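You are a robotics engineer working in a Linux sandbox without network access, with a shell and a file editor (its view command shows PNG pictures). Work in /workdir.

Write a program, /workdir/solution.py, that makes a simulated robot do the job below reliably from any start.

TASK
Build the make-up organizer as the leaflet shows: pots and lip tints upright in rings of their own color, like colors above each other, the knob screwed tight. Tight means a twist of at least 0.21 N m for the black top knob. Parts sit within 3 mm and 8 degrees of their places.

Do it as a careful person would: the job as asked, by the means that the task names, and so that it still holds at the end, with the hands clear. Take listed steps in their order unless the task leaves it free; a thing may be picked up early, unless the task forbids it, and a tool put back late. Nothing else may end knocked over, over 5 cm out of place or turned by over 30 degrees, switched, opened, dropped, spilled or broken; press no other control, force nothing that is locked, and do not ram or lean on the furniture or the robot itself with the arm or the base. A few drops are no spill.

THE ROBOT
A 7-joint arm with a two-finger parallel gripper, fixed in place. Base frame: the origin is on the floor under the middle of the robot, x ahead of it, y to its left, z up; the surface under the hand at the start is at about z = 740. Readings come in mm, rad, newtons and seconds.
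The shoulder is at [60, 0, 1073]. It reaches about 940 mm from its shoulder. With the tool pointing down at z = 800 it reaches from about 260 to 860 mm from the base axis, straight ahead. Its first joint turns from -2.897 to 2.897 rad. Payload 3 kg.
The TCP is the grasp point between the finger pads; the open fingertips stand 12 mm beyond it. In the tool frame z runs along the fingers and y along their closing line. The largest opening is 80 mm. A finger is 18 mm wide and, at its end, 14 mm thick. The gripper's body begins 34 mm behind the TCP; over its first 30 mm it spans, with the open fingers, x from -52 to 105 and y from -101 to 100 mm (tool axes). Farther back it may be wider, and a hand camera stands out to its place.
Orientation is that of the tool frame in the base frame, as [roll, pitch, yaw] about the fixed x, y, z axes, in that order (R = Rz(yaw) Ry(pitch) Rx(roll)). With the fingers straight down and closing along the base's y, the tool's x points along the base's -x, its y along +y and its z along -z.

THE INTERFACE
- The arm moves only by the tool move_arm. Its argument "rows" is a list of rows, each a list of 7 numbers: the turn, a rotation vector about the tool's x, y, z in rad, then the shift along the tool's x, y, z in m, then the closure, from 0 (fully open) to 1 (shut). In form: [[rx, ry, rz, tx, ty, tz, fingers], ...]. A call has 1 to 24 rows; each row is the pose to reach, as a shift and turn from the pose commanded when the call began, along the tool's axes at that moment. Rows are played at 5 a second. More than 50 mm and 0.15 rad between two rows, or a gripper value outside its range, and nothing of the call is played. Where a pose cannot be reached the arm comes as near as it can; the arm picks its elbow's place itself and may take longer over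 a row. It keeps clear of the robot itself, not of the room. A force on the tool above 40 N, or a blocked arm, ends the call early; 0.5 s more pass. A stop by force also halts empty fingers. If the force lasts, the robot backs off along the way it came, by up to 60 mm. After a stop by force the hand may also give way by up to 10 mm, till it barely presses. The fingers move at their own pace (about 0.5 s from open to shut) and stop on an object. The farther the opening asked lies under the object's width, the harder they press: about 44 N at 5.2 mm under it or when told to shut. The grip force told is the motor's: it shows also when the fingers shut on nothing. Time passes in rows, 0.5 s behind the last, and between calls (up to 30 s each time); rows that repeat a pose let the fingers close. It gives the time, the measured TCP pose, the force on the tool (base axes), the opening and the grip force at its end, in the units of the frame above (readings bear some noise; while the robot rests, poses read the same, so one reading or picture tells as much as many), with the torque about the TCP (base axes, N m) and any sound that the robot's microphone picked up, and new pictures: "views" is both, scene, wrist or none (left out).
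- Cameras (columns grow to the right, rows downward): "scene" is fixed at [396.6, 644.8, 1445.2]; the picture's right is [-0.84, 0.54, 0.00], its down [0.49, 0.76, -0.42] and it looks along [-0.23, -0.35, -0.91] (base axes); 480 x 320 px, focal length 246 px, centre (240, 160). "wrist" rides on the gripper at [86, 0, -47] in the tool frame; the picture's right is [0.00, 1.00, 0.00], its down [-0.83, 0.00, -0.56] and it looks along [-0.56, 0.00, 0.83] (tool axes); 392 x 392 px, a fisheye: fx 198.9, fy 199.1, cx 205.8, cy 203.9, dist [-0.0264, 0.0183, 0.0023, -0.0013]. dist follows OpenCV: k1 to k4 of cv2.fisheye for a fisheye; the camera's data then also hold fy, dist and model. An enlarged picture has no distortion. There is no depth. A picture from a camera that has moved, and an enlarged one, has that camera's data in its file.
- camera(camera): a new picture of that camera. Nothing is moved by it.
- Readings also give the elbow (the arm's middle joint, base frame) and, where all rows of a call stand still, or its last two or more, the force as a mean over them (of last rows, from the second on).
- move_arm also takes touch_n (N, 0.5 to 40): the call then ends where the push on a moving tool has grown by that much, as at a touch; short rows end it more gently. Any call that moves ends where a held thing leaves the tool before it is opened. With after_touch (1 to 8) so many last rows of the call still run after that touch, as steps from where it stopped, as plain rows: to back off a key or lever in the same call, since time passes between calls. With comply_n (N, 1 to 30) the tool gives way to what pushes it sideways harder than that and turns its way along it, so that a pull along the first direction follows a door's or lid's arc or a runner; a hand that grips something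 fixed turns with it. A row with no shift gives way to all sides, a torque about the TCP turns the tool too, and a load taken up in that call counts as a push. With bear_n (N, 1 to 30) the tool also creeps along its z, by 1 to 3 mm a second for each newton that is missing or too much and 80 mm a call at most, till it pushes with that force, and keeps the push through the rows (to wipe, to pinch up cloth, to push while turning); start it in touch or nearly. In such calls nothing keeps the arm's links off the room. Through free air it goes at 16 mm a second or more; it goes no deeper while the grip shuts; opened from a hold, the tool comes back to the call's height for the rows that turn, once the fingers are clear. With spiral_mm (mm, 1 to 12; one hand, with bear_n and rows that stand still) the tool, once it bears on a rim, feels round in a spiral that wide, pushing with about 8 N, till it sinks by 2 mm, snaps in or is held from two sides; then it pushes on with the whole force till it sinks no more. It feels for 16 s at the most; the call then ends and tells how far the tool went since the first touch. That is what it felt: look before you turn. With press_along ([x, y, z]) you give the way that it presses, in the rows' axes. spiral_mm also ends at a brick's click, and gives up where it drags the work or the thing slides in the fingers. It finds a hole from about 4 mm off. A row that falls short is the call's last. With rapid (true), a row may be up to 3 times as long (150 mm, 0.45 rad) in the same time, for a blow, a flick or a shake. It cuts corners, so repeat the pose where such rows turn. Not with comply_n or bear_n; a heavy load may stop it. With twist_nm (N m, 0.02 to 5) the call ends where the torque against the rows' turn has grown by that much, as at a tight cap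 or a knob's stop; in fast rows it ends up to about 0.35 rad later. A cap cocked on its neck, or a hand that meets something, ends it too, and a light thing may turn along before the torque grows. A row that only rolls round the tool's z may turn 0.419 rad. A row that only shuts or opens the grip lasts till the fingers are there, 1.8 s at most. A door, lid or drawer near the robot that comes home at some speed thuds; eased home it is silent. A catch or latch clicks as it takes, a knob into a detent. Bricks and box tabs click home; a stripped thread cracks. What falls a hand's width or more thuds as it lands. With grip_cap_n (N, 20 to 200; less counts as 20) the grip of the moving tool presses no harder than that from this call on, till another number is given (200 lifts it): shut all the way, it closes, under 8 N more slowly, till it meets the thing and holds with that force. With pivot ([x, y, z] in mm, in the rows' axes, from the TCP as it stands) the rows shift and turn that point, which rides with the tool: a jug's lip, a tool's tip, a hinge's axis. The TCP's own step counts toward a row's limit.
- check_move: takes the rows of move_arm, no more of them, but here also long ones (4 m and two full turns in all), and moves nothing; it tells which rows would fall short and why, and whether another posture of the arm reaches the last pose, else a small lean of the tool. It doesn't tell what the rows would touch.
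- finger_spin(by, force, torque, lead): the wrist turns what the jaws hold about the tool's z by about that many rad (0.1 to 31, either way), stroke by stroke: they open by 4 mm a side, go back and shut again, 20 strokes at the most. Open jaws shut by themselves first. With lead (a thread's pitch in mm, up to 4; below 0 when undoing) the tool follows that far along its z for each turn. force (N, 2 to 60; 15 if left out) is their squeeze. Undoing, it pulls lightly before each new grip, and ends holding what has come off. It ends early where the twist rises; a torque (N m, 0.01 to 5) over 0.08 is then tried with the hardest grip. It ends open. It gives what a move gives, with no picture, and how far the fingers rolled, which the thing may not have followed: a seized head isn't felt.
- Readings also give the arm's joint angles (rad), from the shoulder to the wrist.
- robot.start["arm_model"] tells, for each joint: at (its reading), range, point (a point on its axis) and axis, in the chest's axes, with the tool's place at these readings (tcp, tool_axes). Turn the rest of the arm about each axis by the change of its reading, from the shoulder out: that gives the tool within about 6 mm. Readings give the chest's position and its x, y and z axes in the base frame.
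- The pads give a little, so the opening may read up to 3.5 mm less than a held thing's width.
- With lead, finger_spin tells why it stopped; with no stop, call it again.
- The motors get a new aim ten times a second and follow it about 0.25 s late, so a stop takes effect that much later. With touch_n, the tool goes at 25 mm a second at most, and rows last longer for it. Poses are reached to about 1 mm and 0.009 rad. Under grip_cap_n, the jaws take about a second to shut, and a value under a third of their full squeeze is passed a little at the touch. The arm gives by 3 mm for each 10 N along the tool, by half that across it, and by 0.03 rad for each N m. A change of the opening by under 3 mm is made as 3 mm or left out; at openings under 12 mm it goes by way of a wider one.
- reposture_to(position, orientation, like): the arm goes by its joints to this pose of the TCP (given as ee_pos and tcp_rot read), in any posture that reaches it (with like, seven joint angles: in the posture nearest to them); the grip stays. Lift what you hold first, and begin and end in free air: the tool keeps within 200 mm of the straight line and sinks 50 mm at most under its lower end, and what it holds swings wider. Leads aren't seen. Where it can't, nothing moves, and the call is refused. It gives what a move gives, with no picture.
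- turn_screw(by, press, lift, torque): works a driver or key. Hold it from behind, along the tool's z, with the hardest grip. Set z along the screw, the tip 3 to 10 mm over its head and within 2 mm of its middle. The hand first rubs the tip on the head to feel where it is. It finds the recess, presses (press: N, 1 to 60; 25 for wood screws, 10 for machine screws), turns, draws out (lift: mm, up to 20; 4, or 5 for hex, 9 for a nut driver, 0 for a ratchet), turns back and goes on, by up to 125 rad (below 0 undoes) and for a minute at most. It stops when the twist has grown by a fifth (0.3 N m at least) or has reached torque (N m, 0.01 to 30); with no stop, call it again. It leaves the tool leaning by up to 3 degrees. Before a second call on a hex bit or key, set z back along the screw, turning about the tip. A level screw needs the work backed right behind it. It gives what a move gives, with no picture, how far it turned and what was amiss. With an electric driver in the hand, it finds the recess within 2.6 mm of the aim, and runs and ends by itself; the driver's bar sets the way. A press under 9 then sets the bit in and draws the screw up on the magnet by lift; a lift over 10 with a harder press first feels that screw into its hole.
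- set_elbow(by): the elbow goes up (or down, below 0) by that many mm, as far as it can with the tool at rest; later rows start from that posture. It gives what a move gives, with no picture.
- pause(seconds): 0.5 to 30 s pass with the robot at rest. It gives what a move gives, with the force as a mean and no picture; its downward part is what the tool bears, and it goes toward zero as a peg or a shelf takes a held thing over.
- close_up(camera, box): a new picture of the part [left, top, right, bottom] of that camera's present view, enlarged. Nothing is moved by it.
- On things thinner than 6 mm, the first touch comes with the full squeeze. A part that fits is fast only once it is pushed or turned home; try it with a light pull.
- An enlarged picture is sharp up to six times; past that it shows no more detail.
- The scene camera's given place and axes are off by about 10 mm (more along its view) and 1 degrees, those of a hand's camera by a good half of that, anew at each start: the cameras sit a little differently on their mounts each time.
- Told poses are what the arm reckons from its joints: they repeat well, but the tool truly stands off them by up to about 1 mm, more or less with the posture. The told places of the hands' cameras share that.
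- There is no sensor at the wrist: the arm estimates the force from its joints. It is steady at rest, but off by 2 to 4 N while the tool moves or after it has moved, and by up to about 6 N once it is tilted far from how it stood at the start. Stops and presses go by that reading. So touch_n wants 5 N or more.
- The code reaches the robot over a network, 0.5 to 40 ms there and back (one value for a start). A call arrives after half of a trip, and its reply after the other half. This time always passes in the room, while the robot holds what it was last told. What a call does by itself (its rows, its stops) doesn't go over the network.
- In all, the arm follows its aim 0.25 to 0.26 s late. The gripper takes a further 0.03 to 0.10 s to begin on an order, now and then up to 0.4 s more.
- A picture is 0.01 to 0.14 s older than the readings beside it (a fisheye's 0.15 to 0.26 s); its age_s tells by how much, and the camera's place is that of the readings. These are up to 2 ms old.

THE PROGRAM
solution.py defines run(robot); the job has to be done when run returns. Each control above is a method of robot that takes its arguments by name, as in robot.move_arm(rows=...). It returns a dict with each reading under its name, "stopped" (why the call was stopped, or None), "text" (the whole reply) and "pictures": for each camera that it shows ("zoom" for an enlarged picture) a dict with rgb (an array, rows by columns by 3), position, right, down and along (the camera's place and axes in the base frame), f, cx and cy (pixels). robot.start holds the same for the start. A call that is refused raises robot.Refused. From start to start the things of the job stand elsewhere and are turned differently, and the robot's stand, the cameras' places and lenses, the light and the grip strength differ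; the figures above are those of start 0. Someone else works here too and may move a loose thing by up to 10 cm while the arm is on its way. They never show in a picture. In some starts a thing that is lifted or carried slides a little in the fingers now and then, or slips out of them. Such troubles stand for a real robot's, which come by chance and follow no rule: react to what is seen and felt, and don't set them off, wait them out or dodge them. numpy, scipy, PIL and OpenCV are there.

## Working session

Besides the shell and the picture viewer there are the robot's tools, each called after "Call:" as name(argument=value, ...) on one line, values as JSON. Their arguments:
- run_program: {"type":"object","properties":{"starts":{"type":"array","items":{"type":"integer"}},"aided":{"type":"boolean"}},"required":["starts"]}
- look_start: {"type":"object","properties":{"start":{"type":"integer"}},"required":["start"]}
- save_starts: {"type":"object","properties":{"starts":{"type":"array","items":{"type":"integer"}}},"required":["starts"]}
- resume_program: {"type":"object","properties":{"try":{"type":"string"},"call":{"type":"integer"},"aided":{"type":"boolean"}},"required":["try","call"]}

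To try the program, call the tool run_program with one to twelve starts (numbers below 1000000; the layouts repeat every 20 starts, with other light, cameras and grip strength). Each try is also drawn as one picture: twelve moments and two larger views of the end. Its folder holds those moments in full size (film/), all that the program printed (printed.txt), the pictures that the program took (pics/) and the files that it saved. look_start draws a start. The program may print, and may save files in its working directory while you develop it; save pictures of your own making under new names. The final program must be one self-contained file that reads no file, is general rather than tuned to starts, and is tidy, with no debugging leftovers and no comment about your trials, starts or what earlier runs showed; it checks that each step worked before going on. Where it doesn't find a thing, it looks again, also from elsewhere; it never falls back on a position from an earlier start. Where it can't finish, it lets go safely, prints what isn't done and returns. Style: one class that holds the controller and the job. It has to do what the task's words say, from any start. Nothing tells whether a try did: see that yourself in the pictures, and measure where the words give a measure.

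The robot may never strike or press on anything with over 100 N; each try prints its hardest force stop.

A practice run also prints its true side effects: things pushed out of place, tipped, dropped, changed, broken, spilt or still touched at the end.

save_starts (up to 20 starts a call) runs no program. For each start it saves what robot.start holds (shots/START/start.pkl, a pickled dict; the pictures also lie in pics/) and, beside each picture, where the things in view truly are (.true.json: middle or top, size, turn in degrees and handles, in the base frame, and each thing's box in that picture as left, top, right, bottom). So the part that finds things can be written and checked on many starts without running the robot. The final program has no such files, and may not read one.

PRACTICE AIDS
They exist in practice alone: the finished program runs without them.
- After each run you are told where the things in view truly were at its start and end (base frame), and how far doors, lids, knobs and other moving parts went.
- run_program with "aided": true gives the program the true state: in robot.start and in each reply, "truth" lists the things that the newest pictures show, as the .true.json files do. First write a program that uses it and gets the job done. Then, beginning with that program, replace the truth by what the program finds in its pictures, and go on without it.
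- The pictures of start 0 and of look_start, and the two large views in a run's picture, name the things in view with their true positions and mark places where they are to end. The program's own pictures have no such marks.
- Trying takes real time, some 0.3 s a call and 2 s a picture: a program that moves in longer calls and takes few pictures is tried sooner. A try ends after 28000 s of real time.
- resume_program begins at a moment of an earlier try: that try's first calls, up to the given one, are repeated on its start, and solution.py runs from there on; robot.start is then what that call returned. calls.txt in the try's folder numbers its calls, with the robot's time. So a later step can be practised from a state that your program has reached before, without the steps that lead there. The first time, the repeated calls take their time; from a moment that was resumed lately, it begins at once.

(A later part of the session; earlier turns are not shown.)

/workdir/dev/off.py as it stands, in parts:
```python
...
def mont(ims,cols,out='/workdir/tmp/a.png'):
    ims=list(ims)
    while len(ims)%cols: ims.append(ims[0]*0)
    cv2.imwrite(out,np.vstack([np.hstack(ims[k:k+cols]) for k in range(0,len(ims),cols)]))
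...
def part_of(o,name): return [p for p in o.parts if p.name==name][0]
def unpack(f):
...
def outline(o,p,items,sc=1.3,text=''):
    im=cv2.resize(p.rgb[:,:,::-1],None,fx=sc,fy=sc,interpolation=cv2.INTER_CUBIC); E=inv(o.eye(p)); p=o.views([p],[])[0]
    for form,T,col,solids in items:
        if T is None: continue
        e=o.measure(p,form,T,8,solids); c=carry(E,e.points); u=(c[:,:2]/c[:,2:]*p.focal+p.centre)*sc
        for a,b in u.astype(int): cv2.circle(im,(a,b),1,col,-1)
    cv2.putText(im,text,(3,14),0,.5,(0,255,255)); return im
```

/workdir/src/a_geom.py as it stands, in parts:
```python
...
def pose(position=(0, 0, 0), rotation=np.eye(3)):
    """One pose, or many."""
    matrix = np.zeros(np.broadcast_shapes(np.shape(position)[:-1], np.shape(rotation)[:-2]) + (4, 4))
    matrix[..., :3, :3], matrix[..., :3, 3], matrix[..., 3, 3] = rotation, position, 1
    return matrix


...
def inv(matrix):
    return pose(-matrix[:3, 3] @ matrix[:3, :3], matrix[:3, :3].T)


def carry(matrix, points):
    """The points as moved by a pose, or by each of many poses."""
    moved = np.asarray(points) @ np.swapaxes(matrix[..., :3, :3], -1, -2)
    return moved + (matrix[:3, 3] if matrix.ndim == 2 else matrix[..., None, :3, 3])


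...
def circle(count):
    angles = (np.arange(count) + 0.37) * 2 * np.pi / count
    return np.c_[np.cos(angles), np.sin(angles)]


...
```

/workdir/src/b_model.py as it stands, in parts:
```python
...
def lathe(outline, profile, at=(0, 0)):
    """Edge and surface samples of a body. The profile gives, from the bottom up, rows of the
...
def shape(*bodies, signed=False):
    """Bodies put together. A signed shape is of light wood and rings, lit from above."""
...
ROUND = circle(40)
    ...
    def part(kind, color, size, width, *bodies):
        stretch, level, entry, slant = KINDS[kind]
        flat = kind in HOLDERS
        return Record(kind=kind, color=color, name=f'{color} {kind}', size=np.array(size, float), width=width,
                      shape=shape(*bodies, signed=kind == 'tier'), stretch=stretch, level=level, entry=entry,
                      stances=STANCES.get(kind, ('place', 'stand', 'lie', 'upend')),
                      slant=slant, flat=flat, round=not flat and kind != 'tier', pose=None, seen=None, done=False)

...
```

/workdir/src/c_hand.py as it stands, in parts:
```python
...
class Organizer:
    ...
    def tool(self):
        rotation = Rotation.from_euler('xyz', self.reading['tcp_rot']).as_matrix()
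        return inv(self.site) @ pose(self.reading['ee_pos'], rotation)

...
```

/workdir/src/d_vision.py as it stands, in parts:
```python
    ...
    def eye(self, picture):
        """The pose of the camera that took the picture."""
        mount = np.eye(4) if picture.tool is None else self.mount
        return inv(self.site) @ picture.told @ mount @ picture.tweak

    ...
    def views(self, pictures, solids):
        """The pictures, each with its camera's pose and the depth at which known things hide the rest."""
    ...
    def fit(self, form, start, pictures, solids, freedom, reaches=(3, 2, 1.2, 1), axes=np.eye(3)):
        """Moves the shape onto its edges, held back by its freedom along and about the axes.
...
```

View /workdir/tmp/a.png

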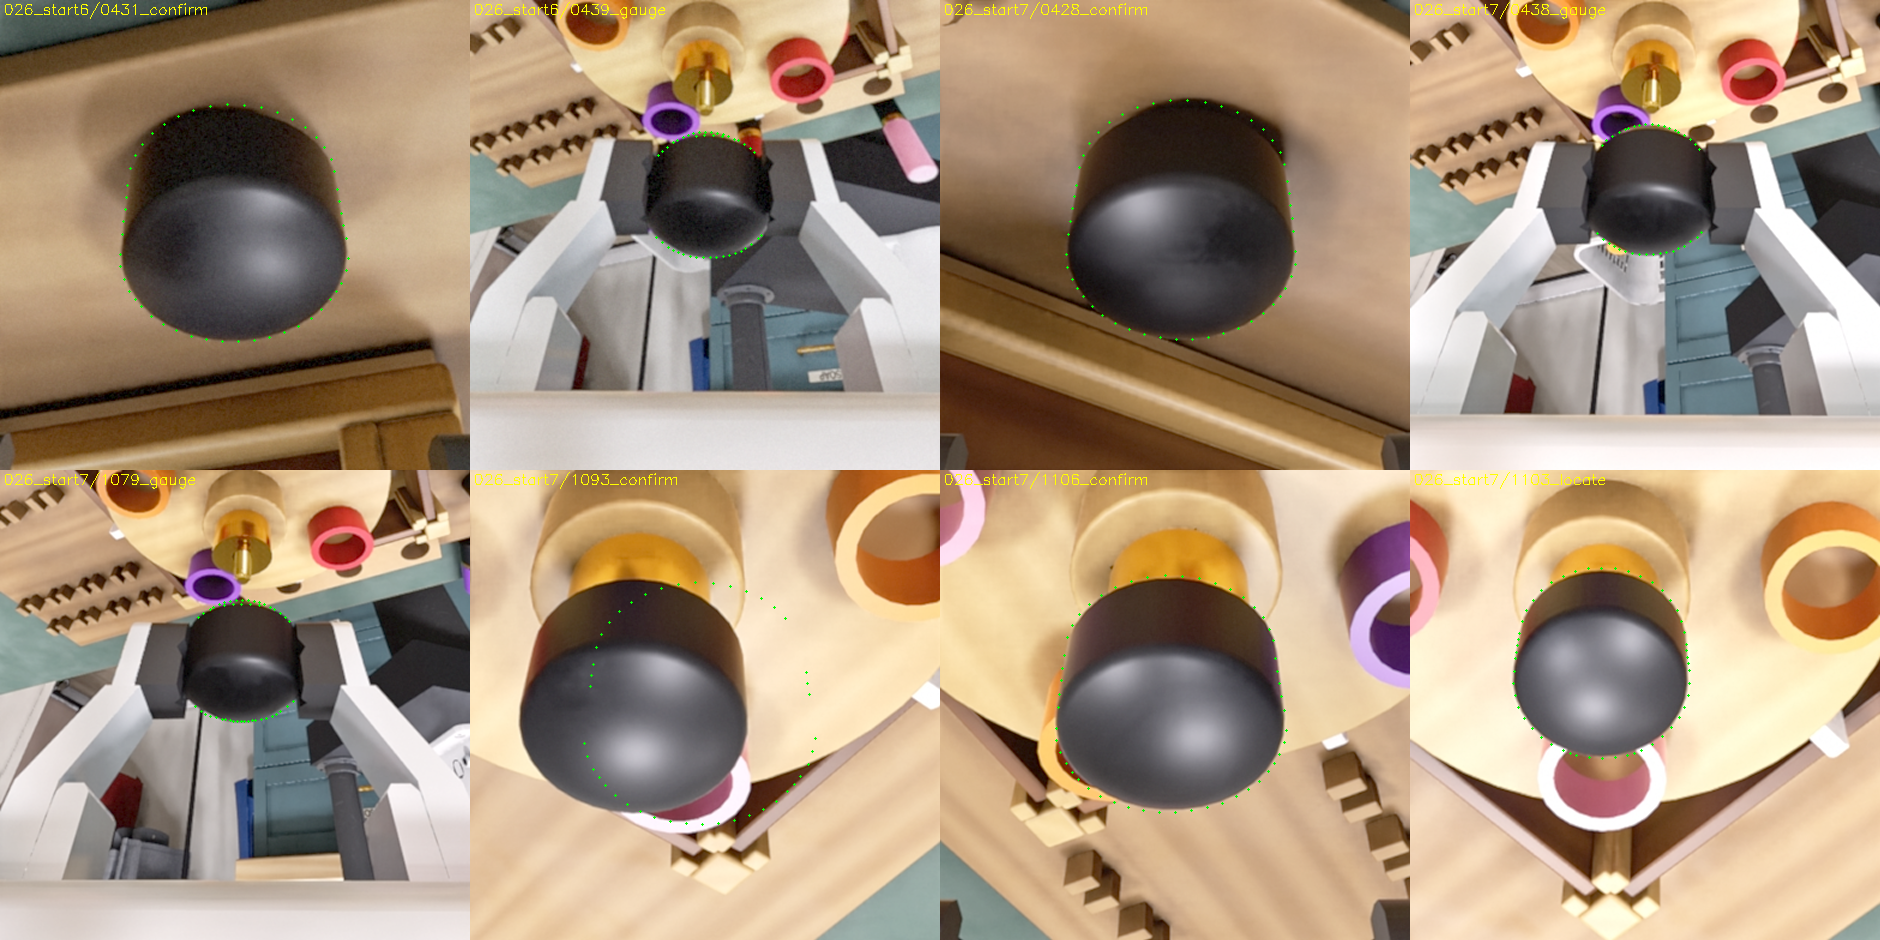

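```bash
cd /workdir && python - <<'E'
exec(open('/workdir/dev/off.py').read())
ims=[]
for f in ['026_start6/0437_gauge','026_start7/0436_gauge','020_start1/0430_gauge']:
    o,P,d=unpack(f'runs/{f}.pkl'); part=part_of(o,d['part']); p=P[0]
    p.rgb=(255*(p.rgb/255.)**.5).astype(np.uint8)
    im=outline(o,p,[(part.shape,d['expected'],(255,0,255),[]),(part.shape,d['result'][1],(0,255,0),[])],sc=3,text=f)
    E=inv(o.eye(p)); c=carry(E@o.tool(),[(0,0,0),(9,15,12),(-9,15,12),(9,-15,12),(-9,-15,12)]); u=(c[:,:2]/c[:,2:]*p.focal+p.centre)*3
    for a,b in u.astype(int): cv2.circle(im,(a,b),3,(0,255,255),-1)
    a,b=u[0].astype(int); ims.append(cv2.resize(im[max(b-330,0):max(b-330,0)+600,a-300:a+300],(600,600))); print(f,inv(o.tool())[:3]@d['expected'][:,3],inv(o.tool())[:3]@d['result'][1][:,3],o.mount[:3,3])
mont(ims,3)
E
grep -h "knob" runs/026_start{3,6,7,10,11}/log.txt | grep -E "locate|confirm" | head -30 | cut -c1-150; for s in 3 10 11; do grep -A6 -m1 "PLAN black knob place" runs/026_start$s/log.txt | cut -c1-170; done
```

```text
026_start6/0437_gauge [-3.07 -0.    5.26] [-7.26 -0.1   4.73] [-1.05 -2.99  4.02]
026_start7/0436_gauge [-1.39  0.    4.16] [-7.76 -0.33  6.88] [ 2.11 -2.58  4.56]
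020_start1/0430_gauge [-1.46 -0.    6.9 ] [-1.11  0.37  6.81] [-1.11 -0.74 15.41]
  95 t187 locate black knob 0.56 [123.8 -46.9  11.6] ax[-0.  0.  1.] yaw169.5  26.5s
 105 t232 locate black knob 0.64 [124.1 -46.5  11.6] ax[0. 0. 1.] yaw-170.4  1.3s
 491 t976 confirm black knob ok sup 0.47 match 0.48 d [ 0.7  0.3 -0. ] 3
 556 t1102 locate black knob 0.61 [  40.6 -222.6   10.5] ax[ 0.01 -0.01  1.  ] yaw-109.2  3.0s
 561 t1119 confirm black knob ok sup 0.59 match 0.56 d [-0.2  0.3 -0. ] 1
 629 t1257 locate black knob 0.64 [  41.3 -222.4   10.7] ax[ 0.01 -0.01  1.  ] yaw-48.0  0.6s
 634 t1271 confirm black knob ok sup 0.62 match 0.54 d [-0.3  0.  -0. ] 4
 704 t1411 locate black knob 0.63 [  40.1 -221.6   10.7] ax[ 0.01 -0.01  1.  ] yaw-82.2  1.3s
 709 t1426 confirm black knob ok sup 0.60 match 0.60 d [-0.   0.3 -0. ] -2
 777 t1563 locate black knob 0.59 [  41.4 -222.6   11.6] ax[-0.  0.  1.] yaw-36.6  2.7s
 782 t1580 confirm black knob ok sup 0.54 match 0.53 d [-0.3  1.3 -0. ] 3
 853 t1723 locate black knob 0.63 [  38.6 -225.6   11.6] ax[-0.  0.  1.] yaw-87.0  1.0s
 858 t1738 confirm black knob ok sup 0.54 match 0.53 d [-0.4  1.5 -0. ] -9
 927 t1878 locate black knob 0.62 [  41.3 -222.6   10.7] ax[-0.   -0.01  1.  ] yaw-82.1  2.6s
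 932 t1894 confirm black knob ok sup 0.59 match 0.57 d [-0.3 -0.2 -0. ] -2
1003 t2040 locate black knob 0.59 [  40.5 -221.7   11.6] ax[0. 0. 1.] yaw-17.2  2.6s
1008 t2056 confirm black knob ok sup 0.54 match 0.54 d [-0.1  1.3 -0. ] 8
1077 t2198 locate black knob 0.61 [  41.2 -223.1   11.6] ax[0. 0. 1.] yaw-61.2  2.3s
1082 t2214 confirm black knob ok sup 0.54 match 0.52 d [-0.   1.4 -0. ] 8
1152 t2355 locate black knob 0.58 [  36.  -222.    10.7] ax[-0.  0.  1.] yaw-37.9  2.3s
1157 t2371 confirm black knob ok sup 0.57 match 0.53 d [-0.   0.8 -0. ] -3
1186 t2430 locate black knob 0.63 [  31.  -220.6   10.4] ax[-0.   -0.03  1.  ] yaw-107.7  1.4s
1191 t2446 confirm black knob ok sup 0.57 match 0.57 d [ 0.2 -0.4 -0. ] 0
1260 t2587 locate black knob 0.61 [  36.9 -223.3   11.5] ax[0. 0. 1.] yaw-49.6  2.8s
1265 t2603 confirm black knob ok sup 0.52 match 0.54 d [-0.3  1.6 -0. ] -10
1331 t2740 locate black knob 0.59 [  35.6 -222.8   10.6] ax[-0.01 -0.02  1.  ] yaw-44.1  2.6s
1336 t2756 confirm black knob ok sup 0.57 match 0.57 d [-0.1 -0.2 -0. ] 0
1407 t2901 locate black knob 0.6 [  35.3 -221.8   11.6] ax[-0.  0.  1.] yaw-42.2  2.6s
1412 t2917 confirm black knob ok sup 0.51 match 0.56 d [-0.   1.8 -0. ] -13
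1482 t3060 locate black knob 0.63 [  35.  -225.4   10.6] ax[-0.01 -0.01  1.  ] yaw-112.9  1.3s
 488 t968 PLAN black knob place risk 7.3 w30 at [ 0.  -0.   4.5] lean 0.00 head 180 1.8s
 491 t976 confirm black knob ok sup 0.47 match 0.48 d [ 0.7  0.3 -0. ] 3
 495 t982 took 29.4 
 497 t985 gauge SLID sup 0.38 d [-5.8  0.3  2.1] [ -0. -11.   0.] wide 0.56 [-4.8  0.3  1.6] [-1. 35. -0.]  TRUE[ 5.3  0.2 41.6] tilt 180/1
 499 t988 gauge  sup 0.55 d [0.1 0.1 0.2] [-0.  0. -0.] wide 0.56 [0.1 0.1 0.2] [ 0. 13.  0.]  TRUE[-1.1  0.1 43.6] tilt 180/0
 499 t988 hover place [ -0.   0. 114.] lean 0.01 head 145
 499 t988 align sup 0.55 [-0.2  0.2  0. ] [-0.  0. -1.]
 525 t970 PLAN black knob place risk 7.7 w30 at [0.5 0.  6.5] lean 0.14 head 165 1.3s
 528 t981 confirm black knob ok sup 0.62 match 0.57 d [ 0.6  0.  -0. ] 3
 532 t987 took 29.1 
 534 t991 gauge SLID sup 0.38 d [-3. -0.  2.] [-0. 55. -0.] wide 0.63 [-3. -0.  2.] [ 0. 39. -0.]  TRUE[-3.4  1.3 43.2] tilt 0/3
 536 t994 gauge  sup 0.69 d [-0.1 -0.2 -0.2] [-0.  0. -0.] wide 0.69 [-0.2 -0.2 -0.1] [-0. -8.  0.]  TRUE[-3.6  1.3 45.3] tilt 0/0
 536 t994 hover place [ -0.  -0. 114.] lean 0.08 head 150
 536 t994 align sup 0.31 [ 0.1  0.1 -0. ] [0. 0. 0.]
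 527 t1024 PLAN black knob place risk 7.4 w30 at [-0.1 -0.1  4.5] lean 0.00 head 165 0.7s
 530 t1033 confirm black knob ok sup 0.60 match 0.18 d [-0.   0.3 -0. ] -6
 534 t1038 took 28.4 
 536 t1042 gauge SLID sup 0.47 d [-3.6 -0.3  0.6] [ 0. 12.  0.] wide 0.64 [-3.6 -0.3  0.6] [ 0. 12.  0.]  TRUE[ 3.3  1.4 43.9] tilt 180/1
 538 t1045 gauge  sup 0.63 d [-0.2 -0.2 -0.2] [-1. -0. -0.] wide 0.62 [-1.2 -0.2  0.2] [ -0. -36.  -0.]  TRUE[ 0.6  1.1 45. ] tilt 180/1
 538 t1045 hover place [  0.   0. 114.] lean -0.03 head 140
 538 t1045 align sup 0.48 [-0.   0.2  0. ] [-0.  0. -2.]
```

View /workdir/tmp/a.png

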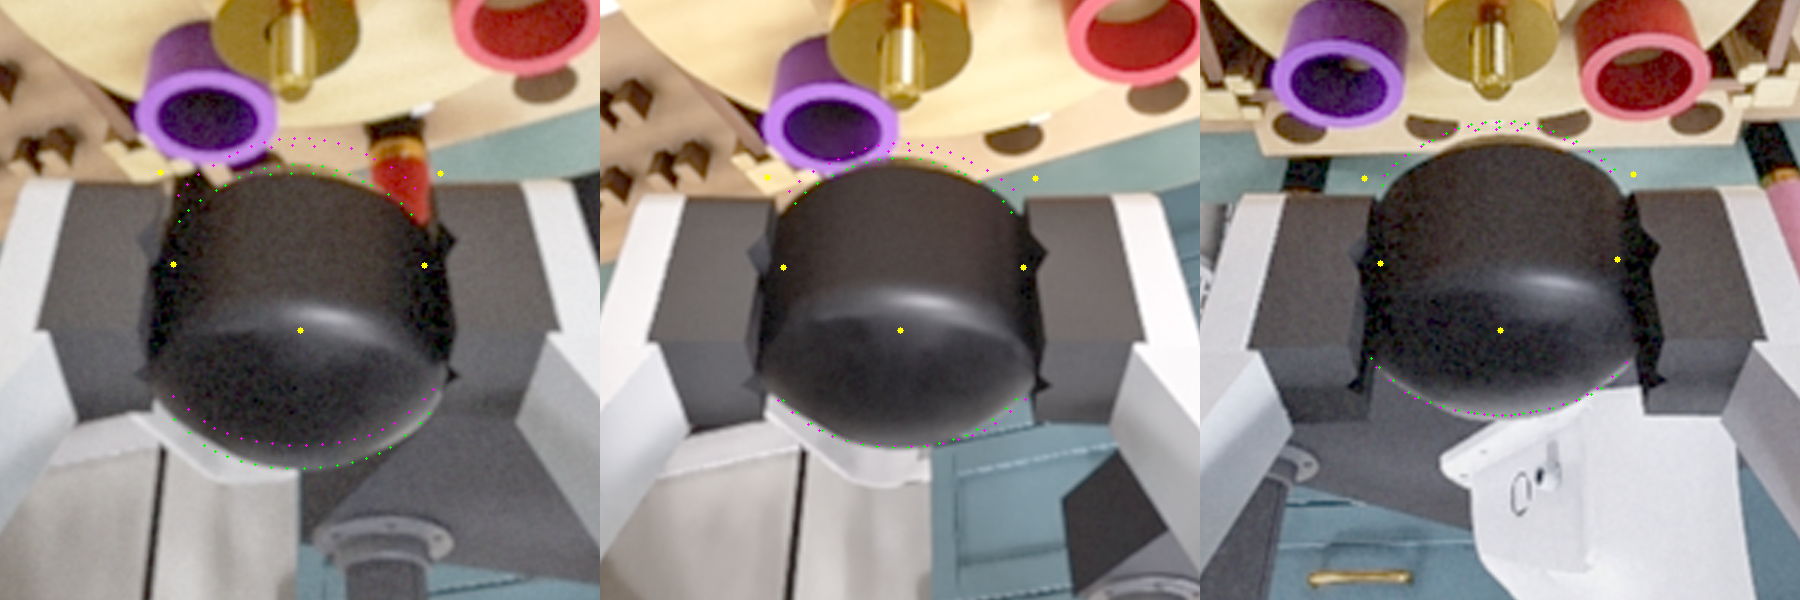

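```bash
cd /workdir && python - <<'E'
exec(open('/workdir/dev/off.py').read())
ims=[]
for f,ks in [('0158_locate',(0,1,2)),('0487_confirm',(0,)),('0520_confirm',(0,)),('0597_confirm',(0,)),('0594_locate',(0,1,2)),('0548_confirm',(0,)),('0543_locate',(0,1))]:
    o,P,d=unpack(f'runs/026_start28/{f}.pkl'); part=part_of(o,d['part'])
    for k in ks:
        p=P[k]; p.rgb=(255*(p.rgb/255.)**.55).astype(np.uint8); T=d['result'][1]
        c=carry(inv(o.eye(p)),T[:3,3]); sc=400/(48*p.focal/c[2])
        im=outline(o,p,[(part.shape,T,(0,255,0),[])],sc=sc,text=f)
        a,b=((c[:2]/c[2]*p.focal+p.centre)*sc).astype(int); im=cv2.copyMakeBorder(im,200,200,200,200,0); ims.append(im[b:b+400,a:a+400])
mont(ims,4)
E
```

```text
(no output)
```

View /workdir/tmp/a.png

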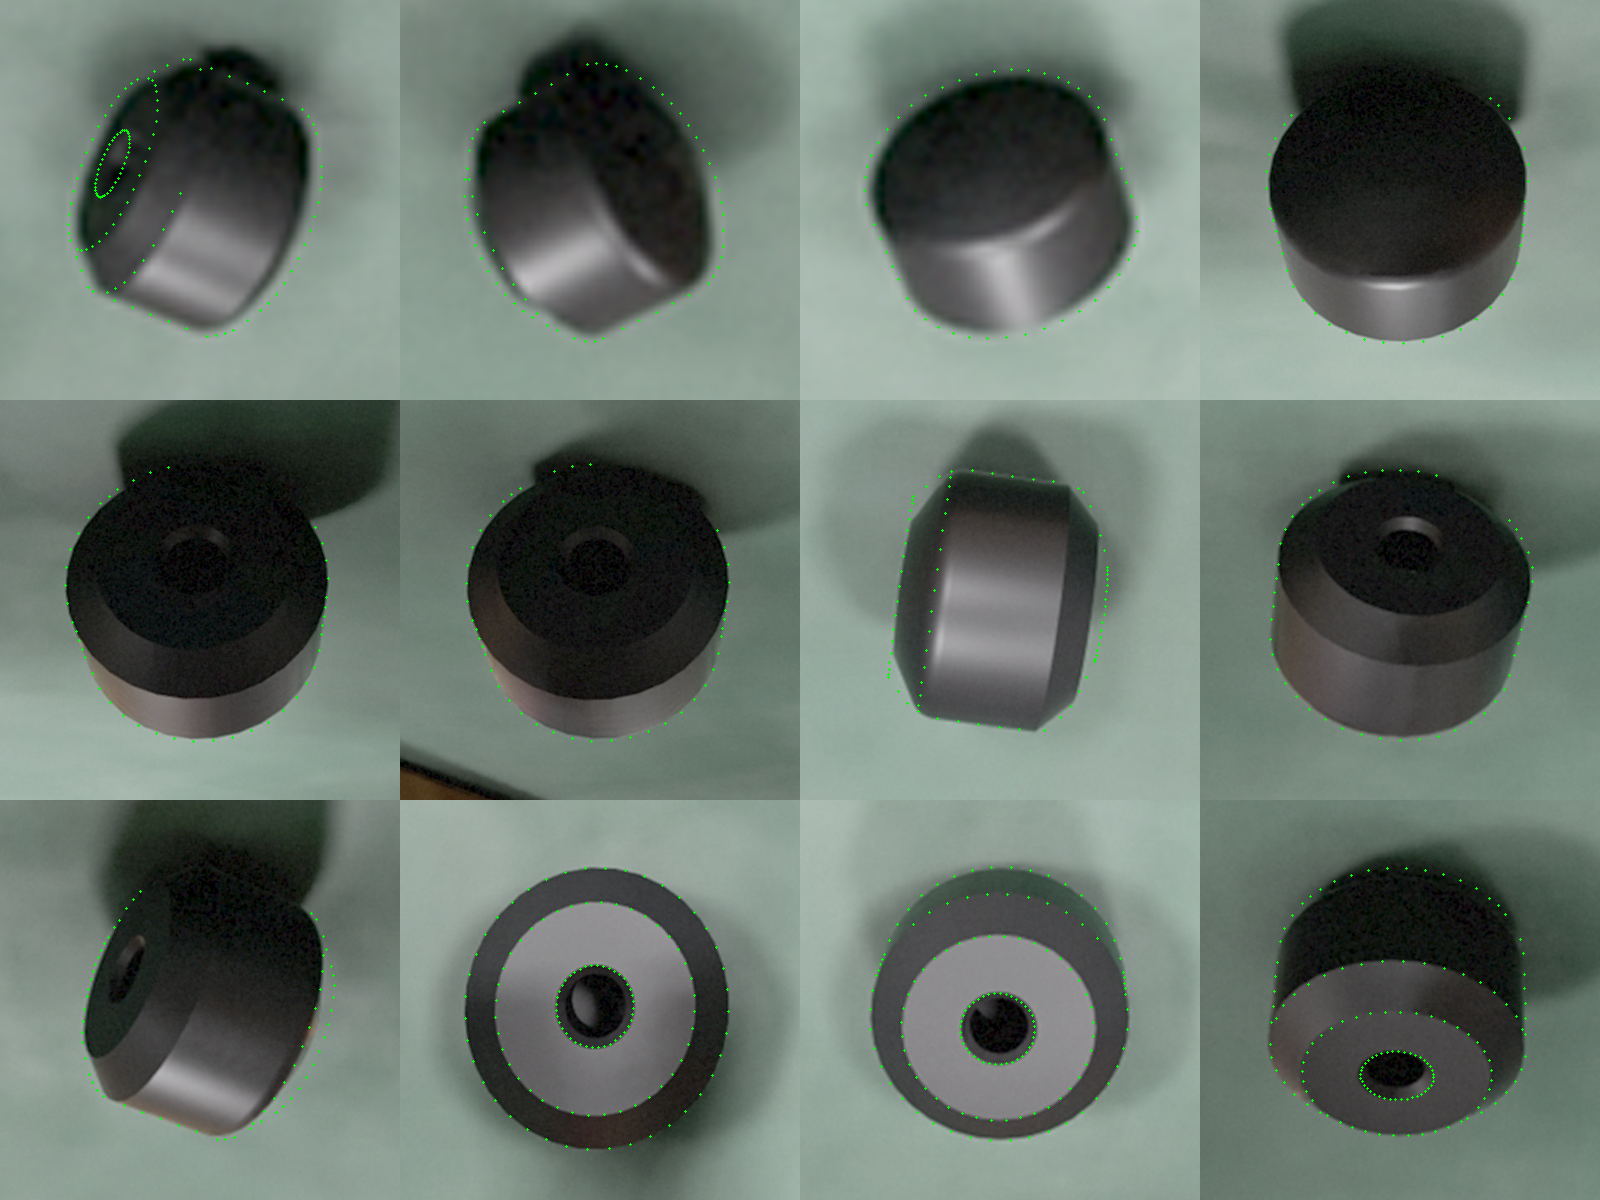

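```bash
cd /workdir && cat > tmp/t10.py <<'E'
exec(open('/workdir/dev/off.py').read())
from scipy.optimize import least_squares
sets=[]
for f in ['026_start28/0594_locate','026_start28/0158_locate','026_start28/0168_locate','026_start28/0583_locate','026_start28/0517_locate','026_start28/0543_locate','026_start28/0618_locate','026_start3/0556_locate','026_start3/0629_locate','026_start3/0853_locate']:
    o,P,d=unpack(f'runs/{f}.pkl'); sets.append([o,o.views(P,[]),d['result'][1]@pose((0,0,-12))])
def prof(q): 
    z1,z2,r3,z3,r4,H=q
    return [(0,0,'plain'),(4.25,0,'black'),(11,0,'plain'),(15,z1,'black'),(15,z2,'black'),(r3,z3,'black'),(r4,H,'black'),(0,H)]
def form(q): return shape(lathe(ROUND,prof(q)))
q=np.array([4,17.5,14,18.8,7,22.])
def total(q,upd=False):
    F=form(q); t=[]
    for s in sets:
        T,sup=s[0].fit(F,s[2],s[1],[],np.repeat((3,.1),3),(2,1.2,1) if upd else (1.2,1)); t.append(sup)
        if upd: s[2]=T
    return np.mean(t)
total(q,True); best=total(q,True); print(best)
for it in range(4):
    for k in range(6):
        for dq in (.6,-.6,.3,-.3):
            r=q.copy(); r[k]+=dq*(3 if k==4 else 1); v=total(r)
            if v>best+1e-3: q,best=r,v
    best=total(q,True); print(q,round(best,3))
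ims=[]
for s in sets[:5]:
    print(s[2][:3,3],s[2][:3,2])
for s in sets[5:]: print(s[2][:3,3],s[2][:3,2])
for (o,P,T),k in[(sets[0],0),(sets[0],1),(sets[0],2),(sets[7],0)]:
        p=P[k]; p.rgb=(255*(p.rgb/255.)**.55).astype(np.uint8)
        c=carry(inv(o.eye(p)),carry(T,[0,0,11.])); sc=500/(42*p.focal/c[2]); del p.eye,p.depth,p.vacant,p.likeness
        im=outline(o,p,[(form(q),T,(0,255,0),[])],sc=sc)
        a,b=((c[:2]/c[2]*p.focal+p.centre)*sc).astype(int); im=cv2.copyMakeBorder(im,250,250,250,250,0); ims.append(im[b:b+500,a:a+500])
mont(ims,4)
E
python tmp/t10.py
```

```text
0.6231764512361988
[ 4.  16.9 14.  18.8  8.8 21.7] 0.631
[ 3.7 17.2 14.  18.8  8.8 21.7] 0.636
[ 3.7 17.2 14.  18.8  8.8 21.7] 0.635
[ 3.7 17.2 14.  18.5  8.8 21.7] 0.637
[ -47.15 -361.77    1.91] [ 0.87 -0.47  0.1 ]
[ -71.33 -462.05    2.8 ] [-0.87  0.5  -0.01]
[ -71.46 -461.97    2.99] [-0.86  0.51 -0.01]
[ -47.51 -361.35    2.76] [ 0.86 -0.51 -0.02]
[ -49.08 -440.52    2.54] [ 0.49 -0.87  0.03]
[ -41.27 -445.52   10.23] [-0.  0. -1.]
[ -43.68 -355.94   10.33] [ 0.01 -0.   -1.  ]
[  40.53 -222.6     0.18] [-0.  0.  1.]
[  41.15 -222.27    0.19] [ 0.01 -0.01  1.  ]
[  38.71 -225.57    0.54] [-0.01  0.01  1.  ]
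```

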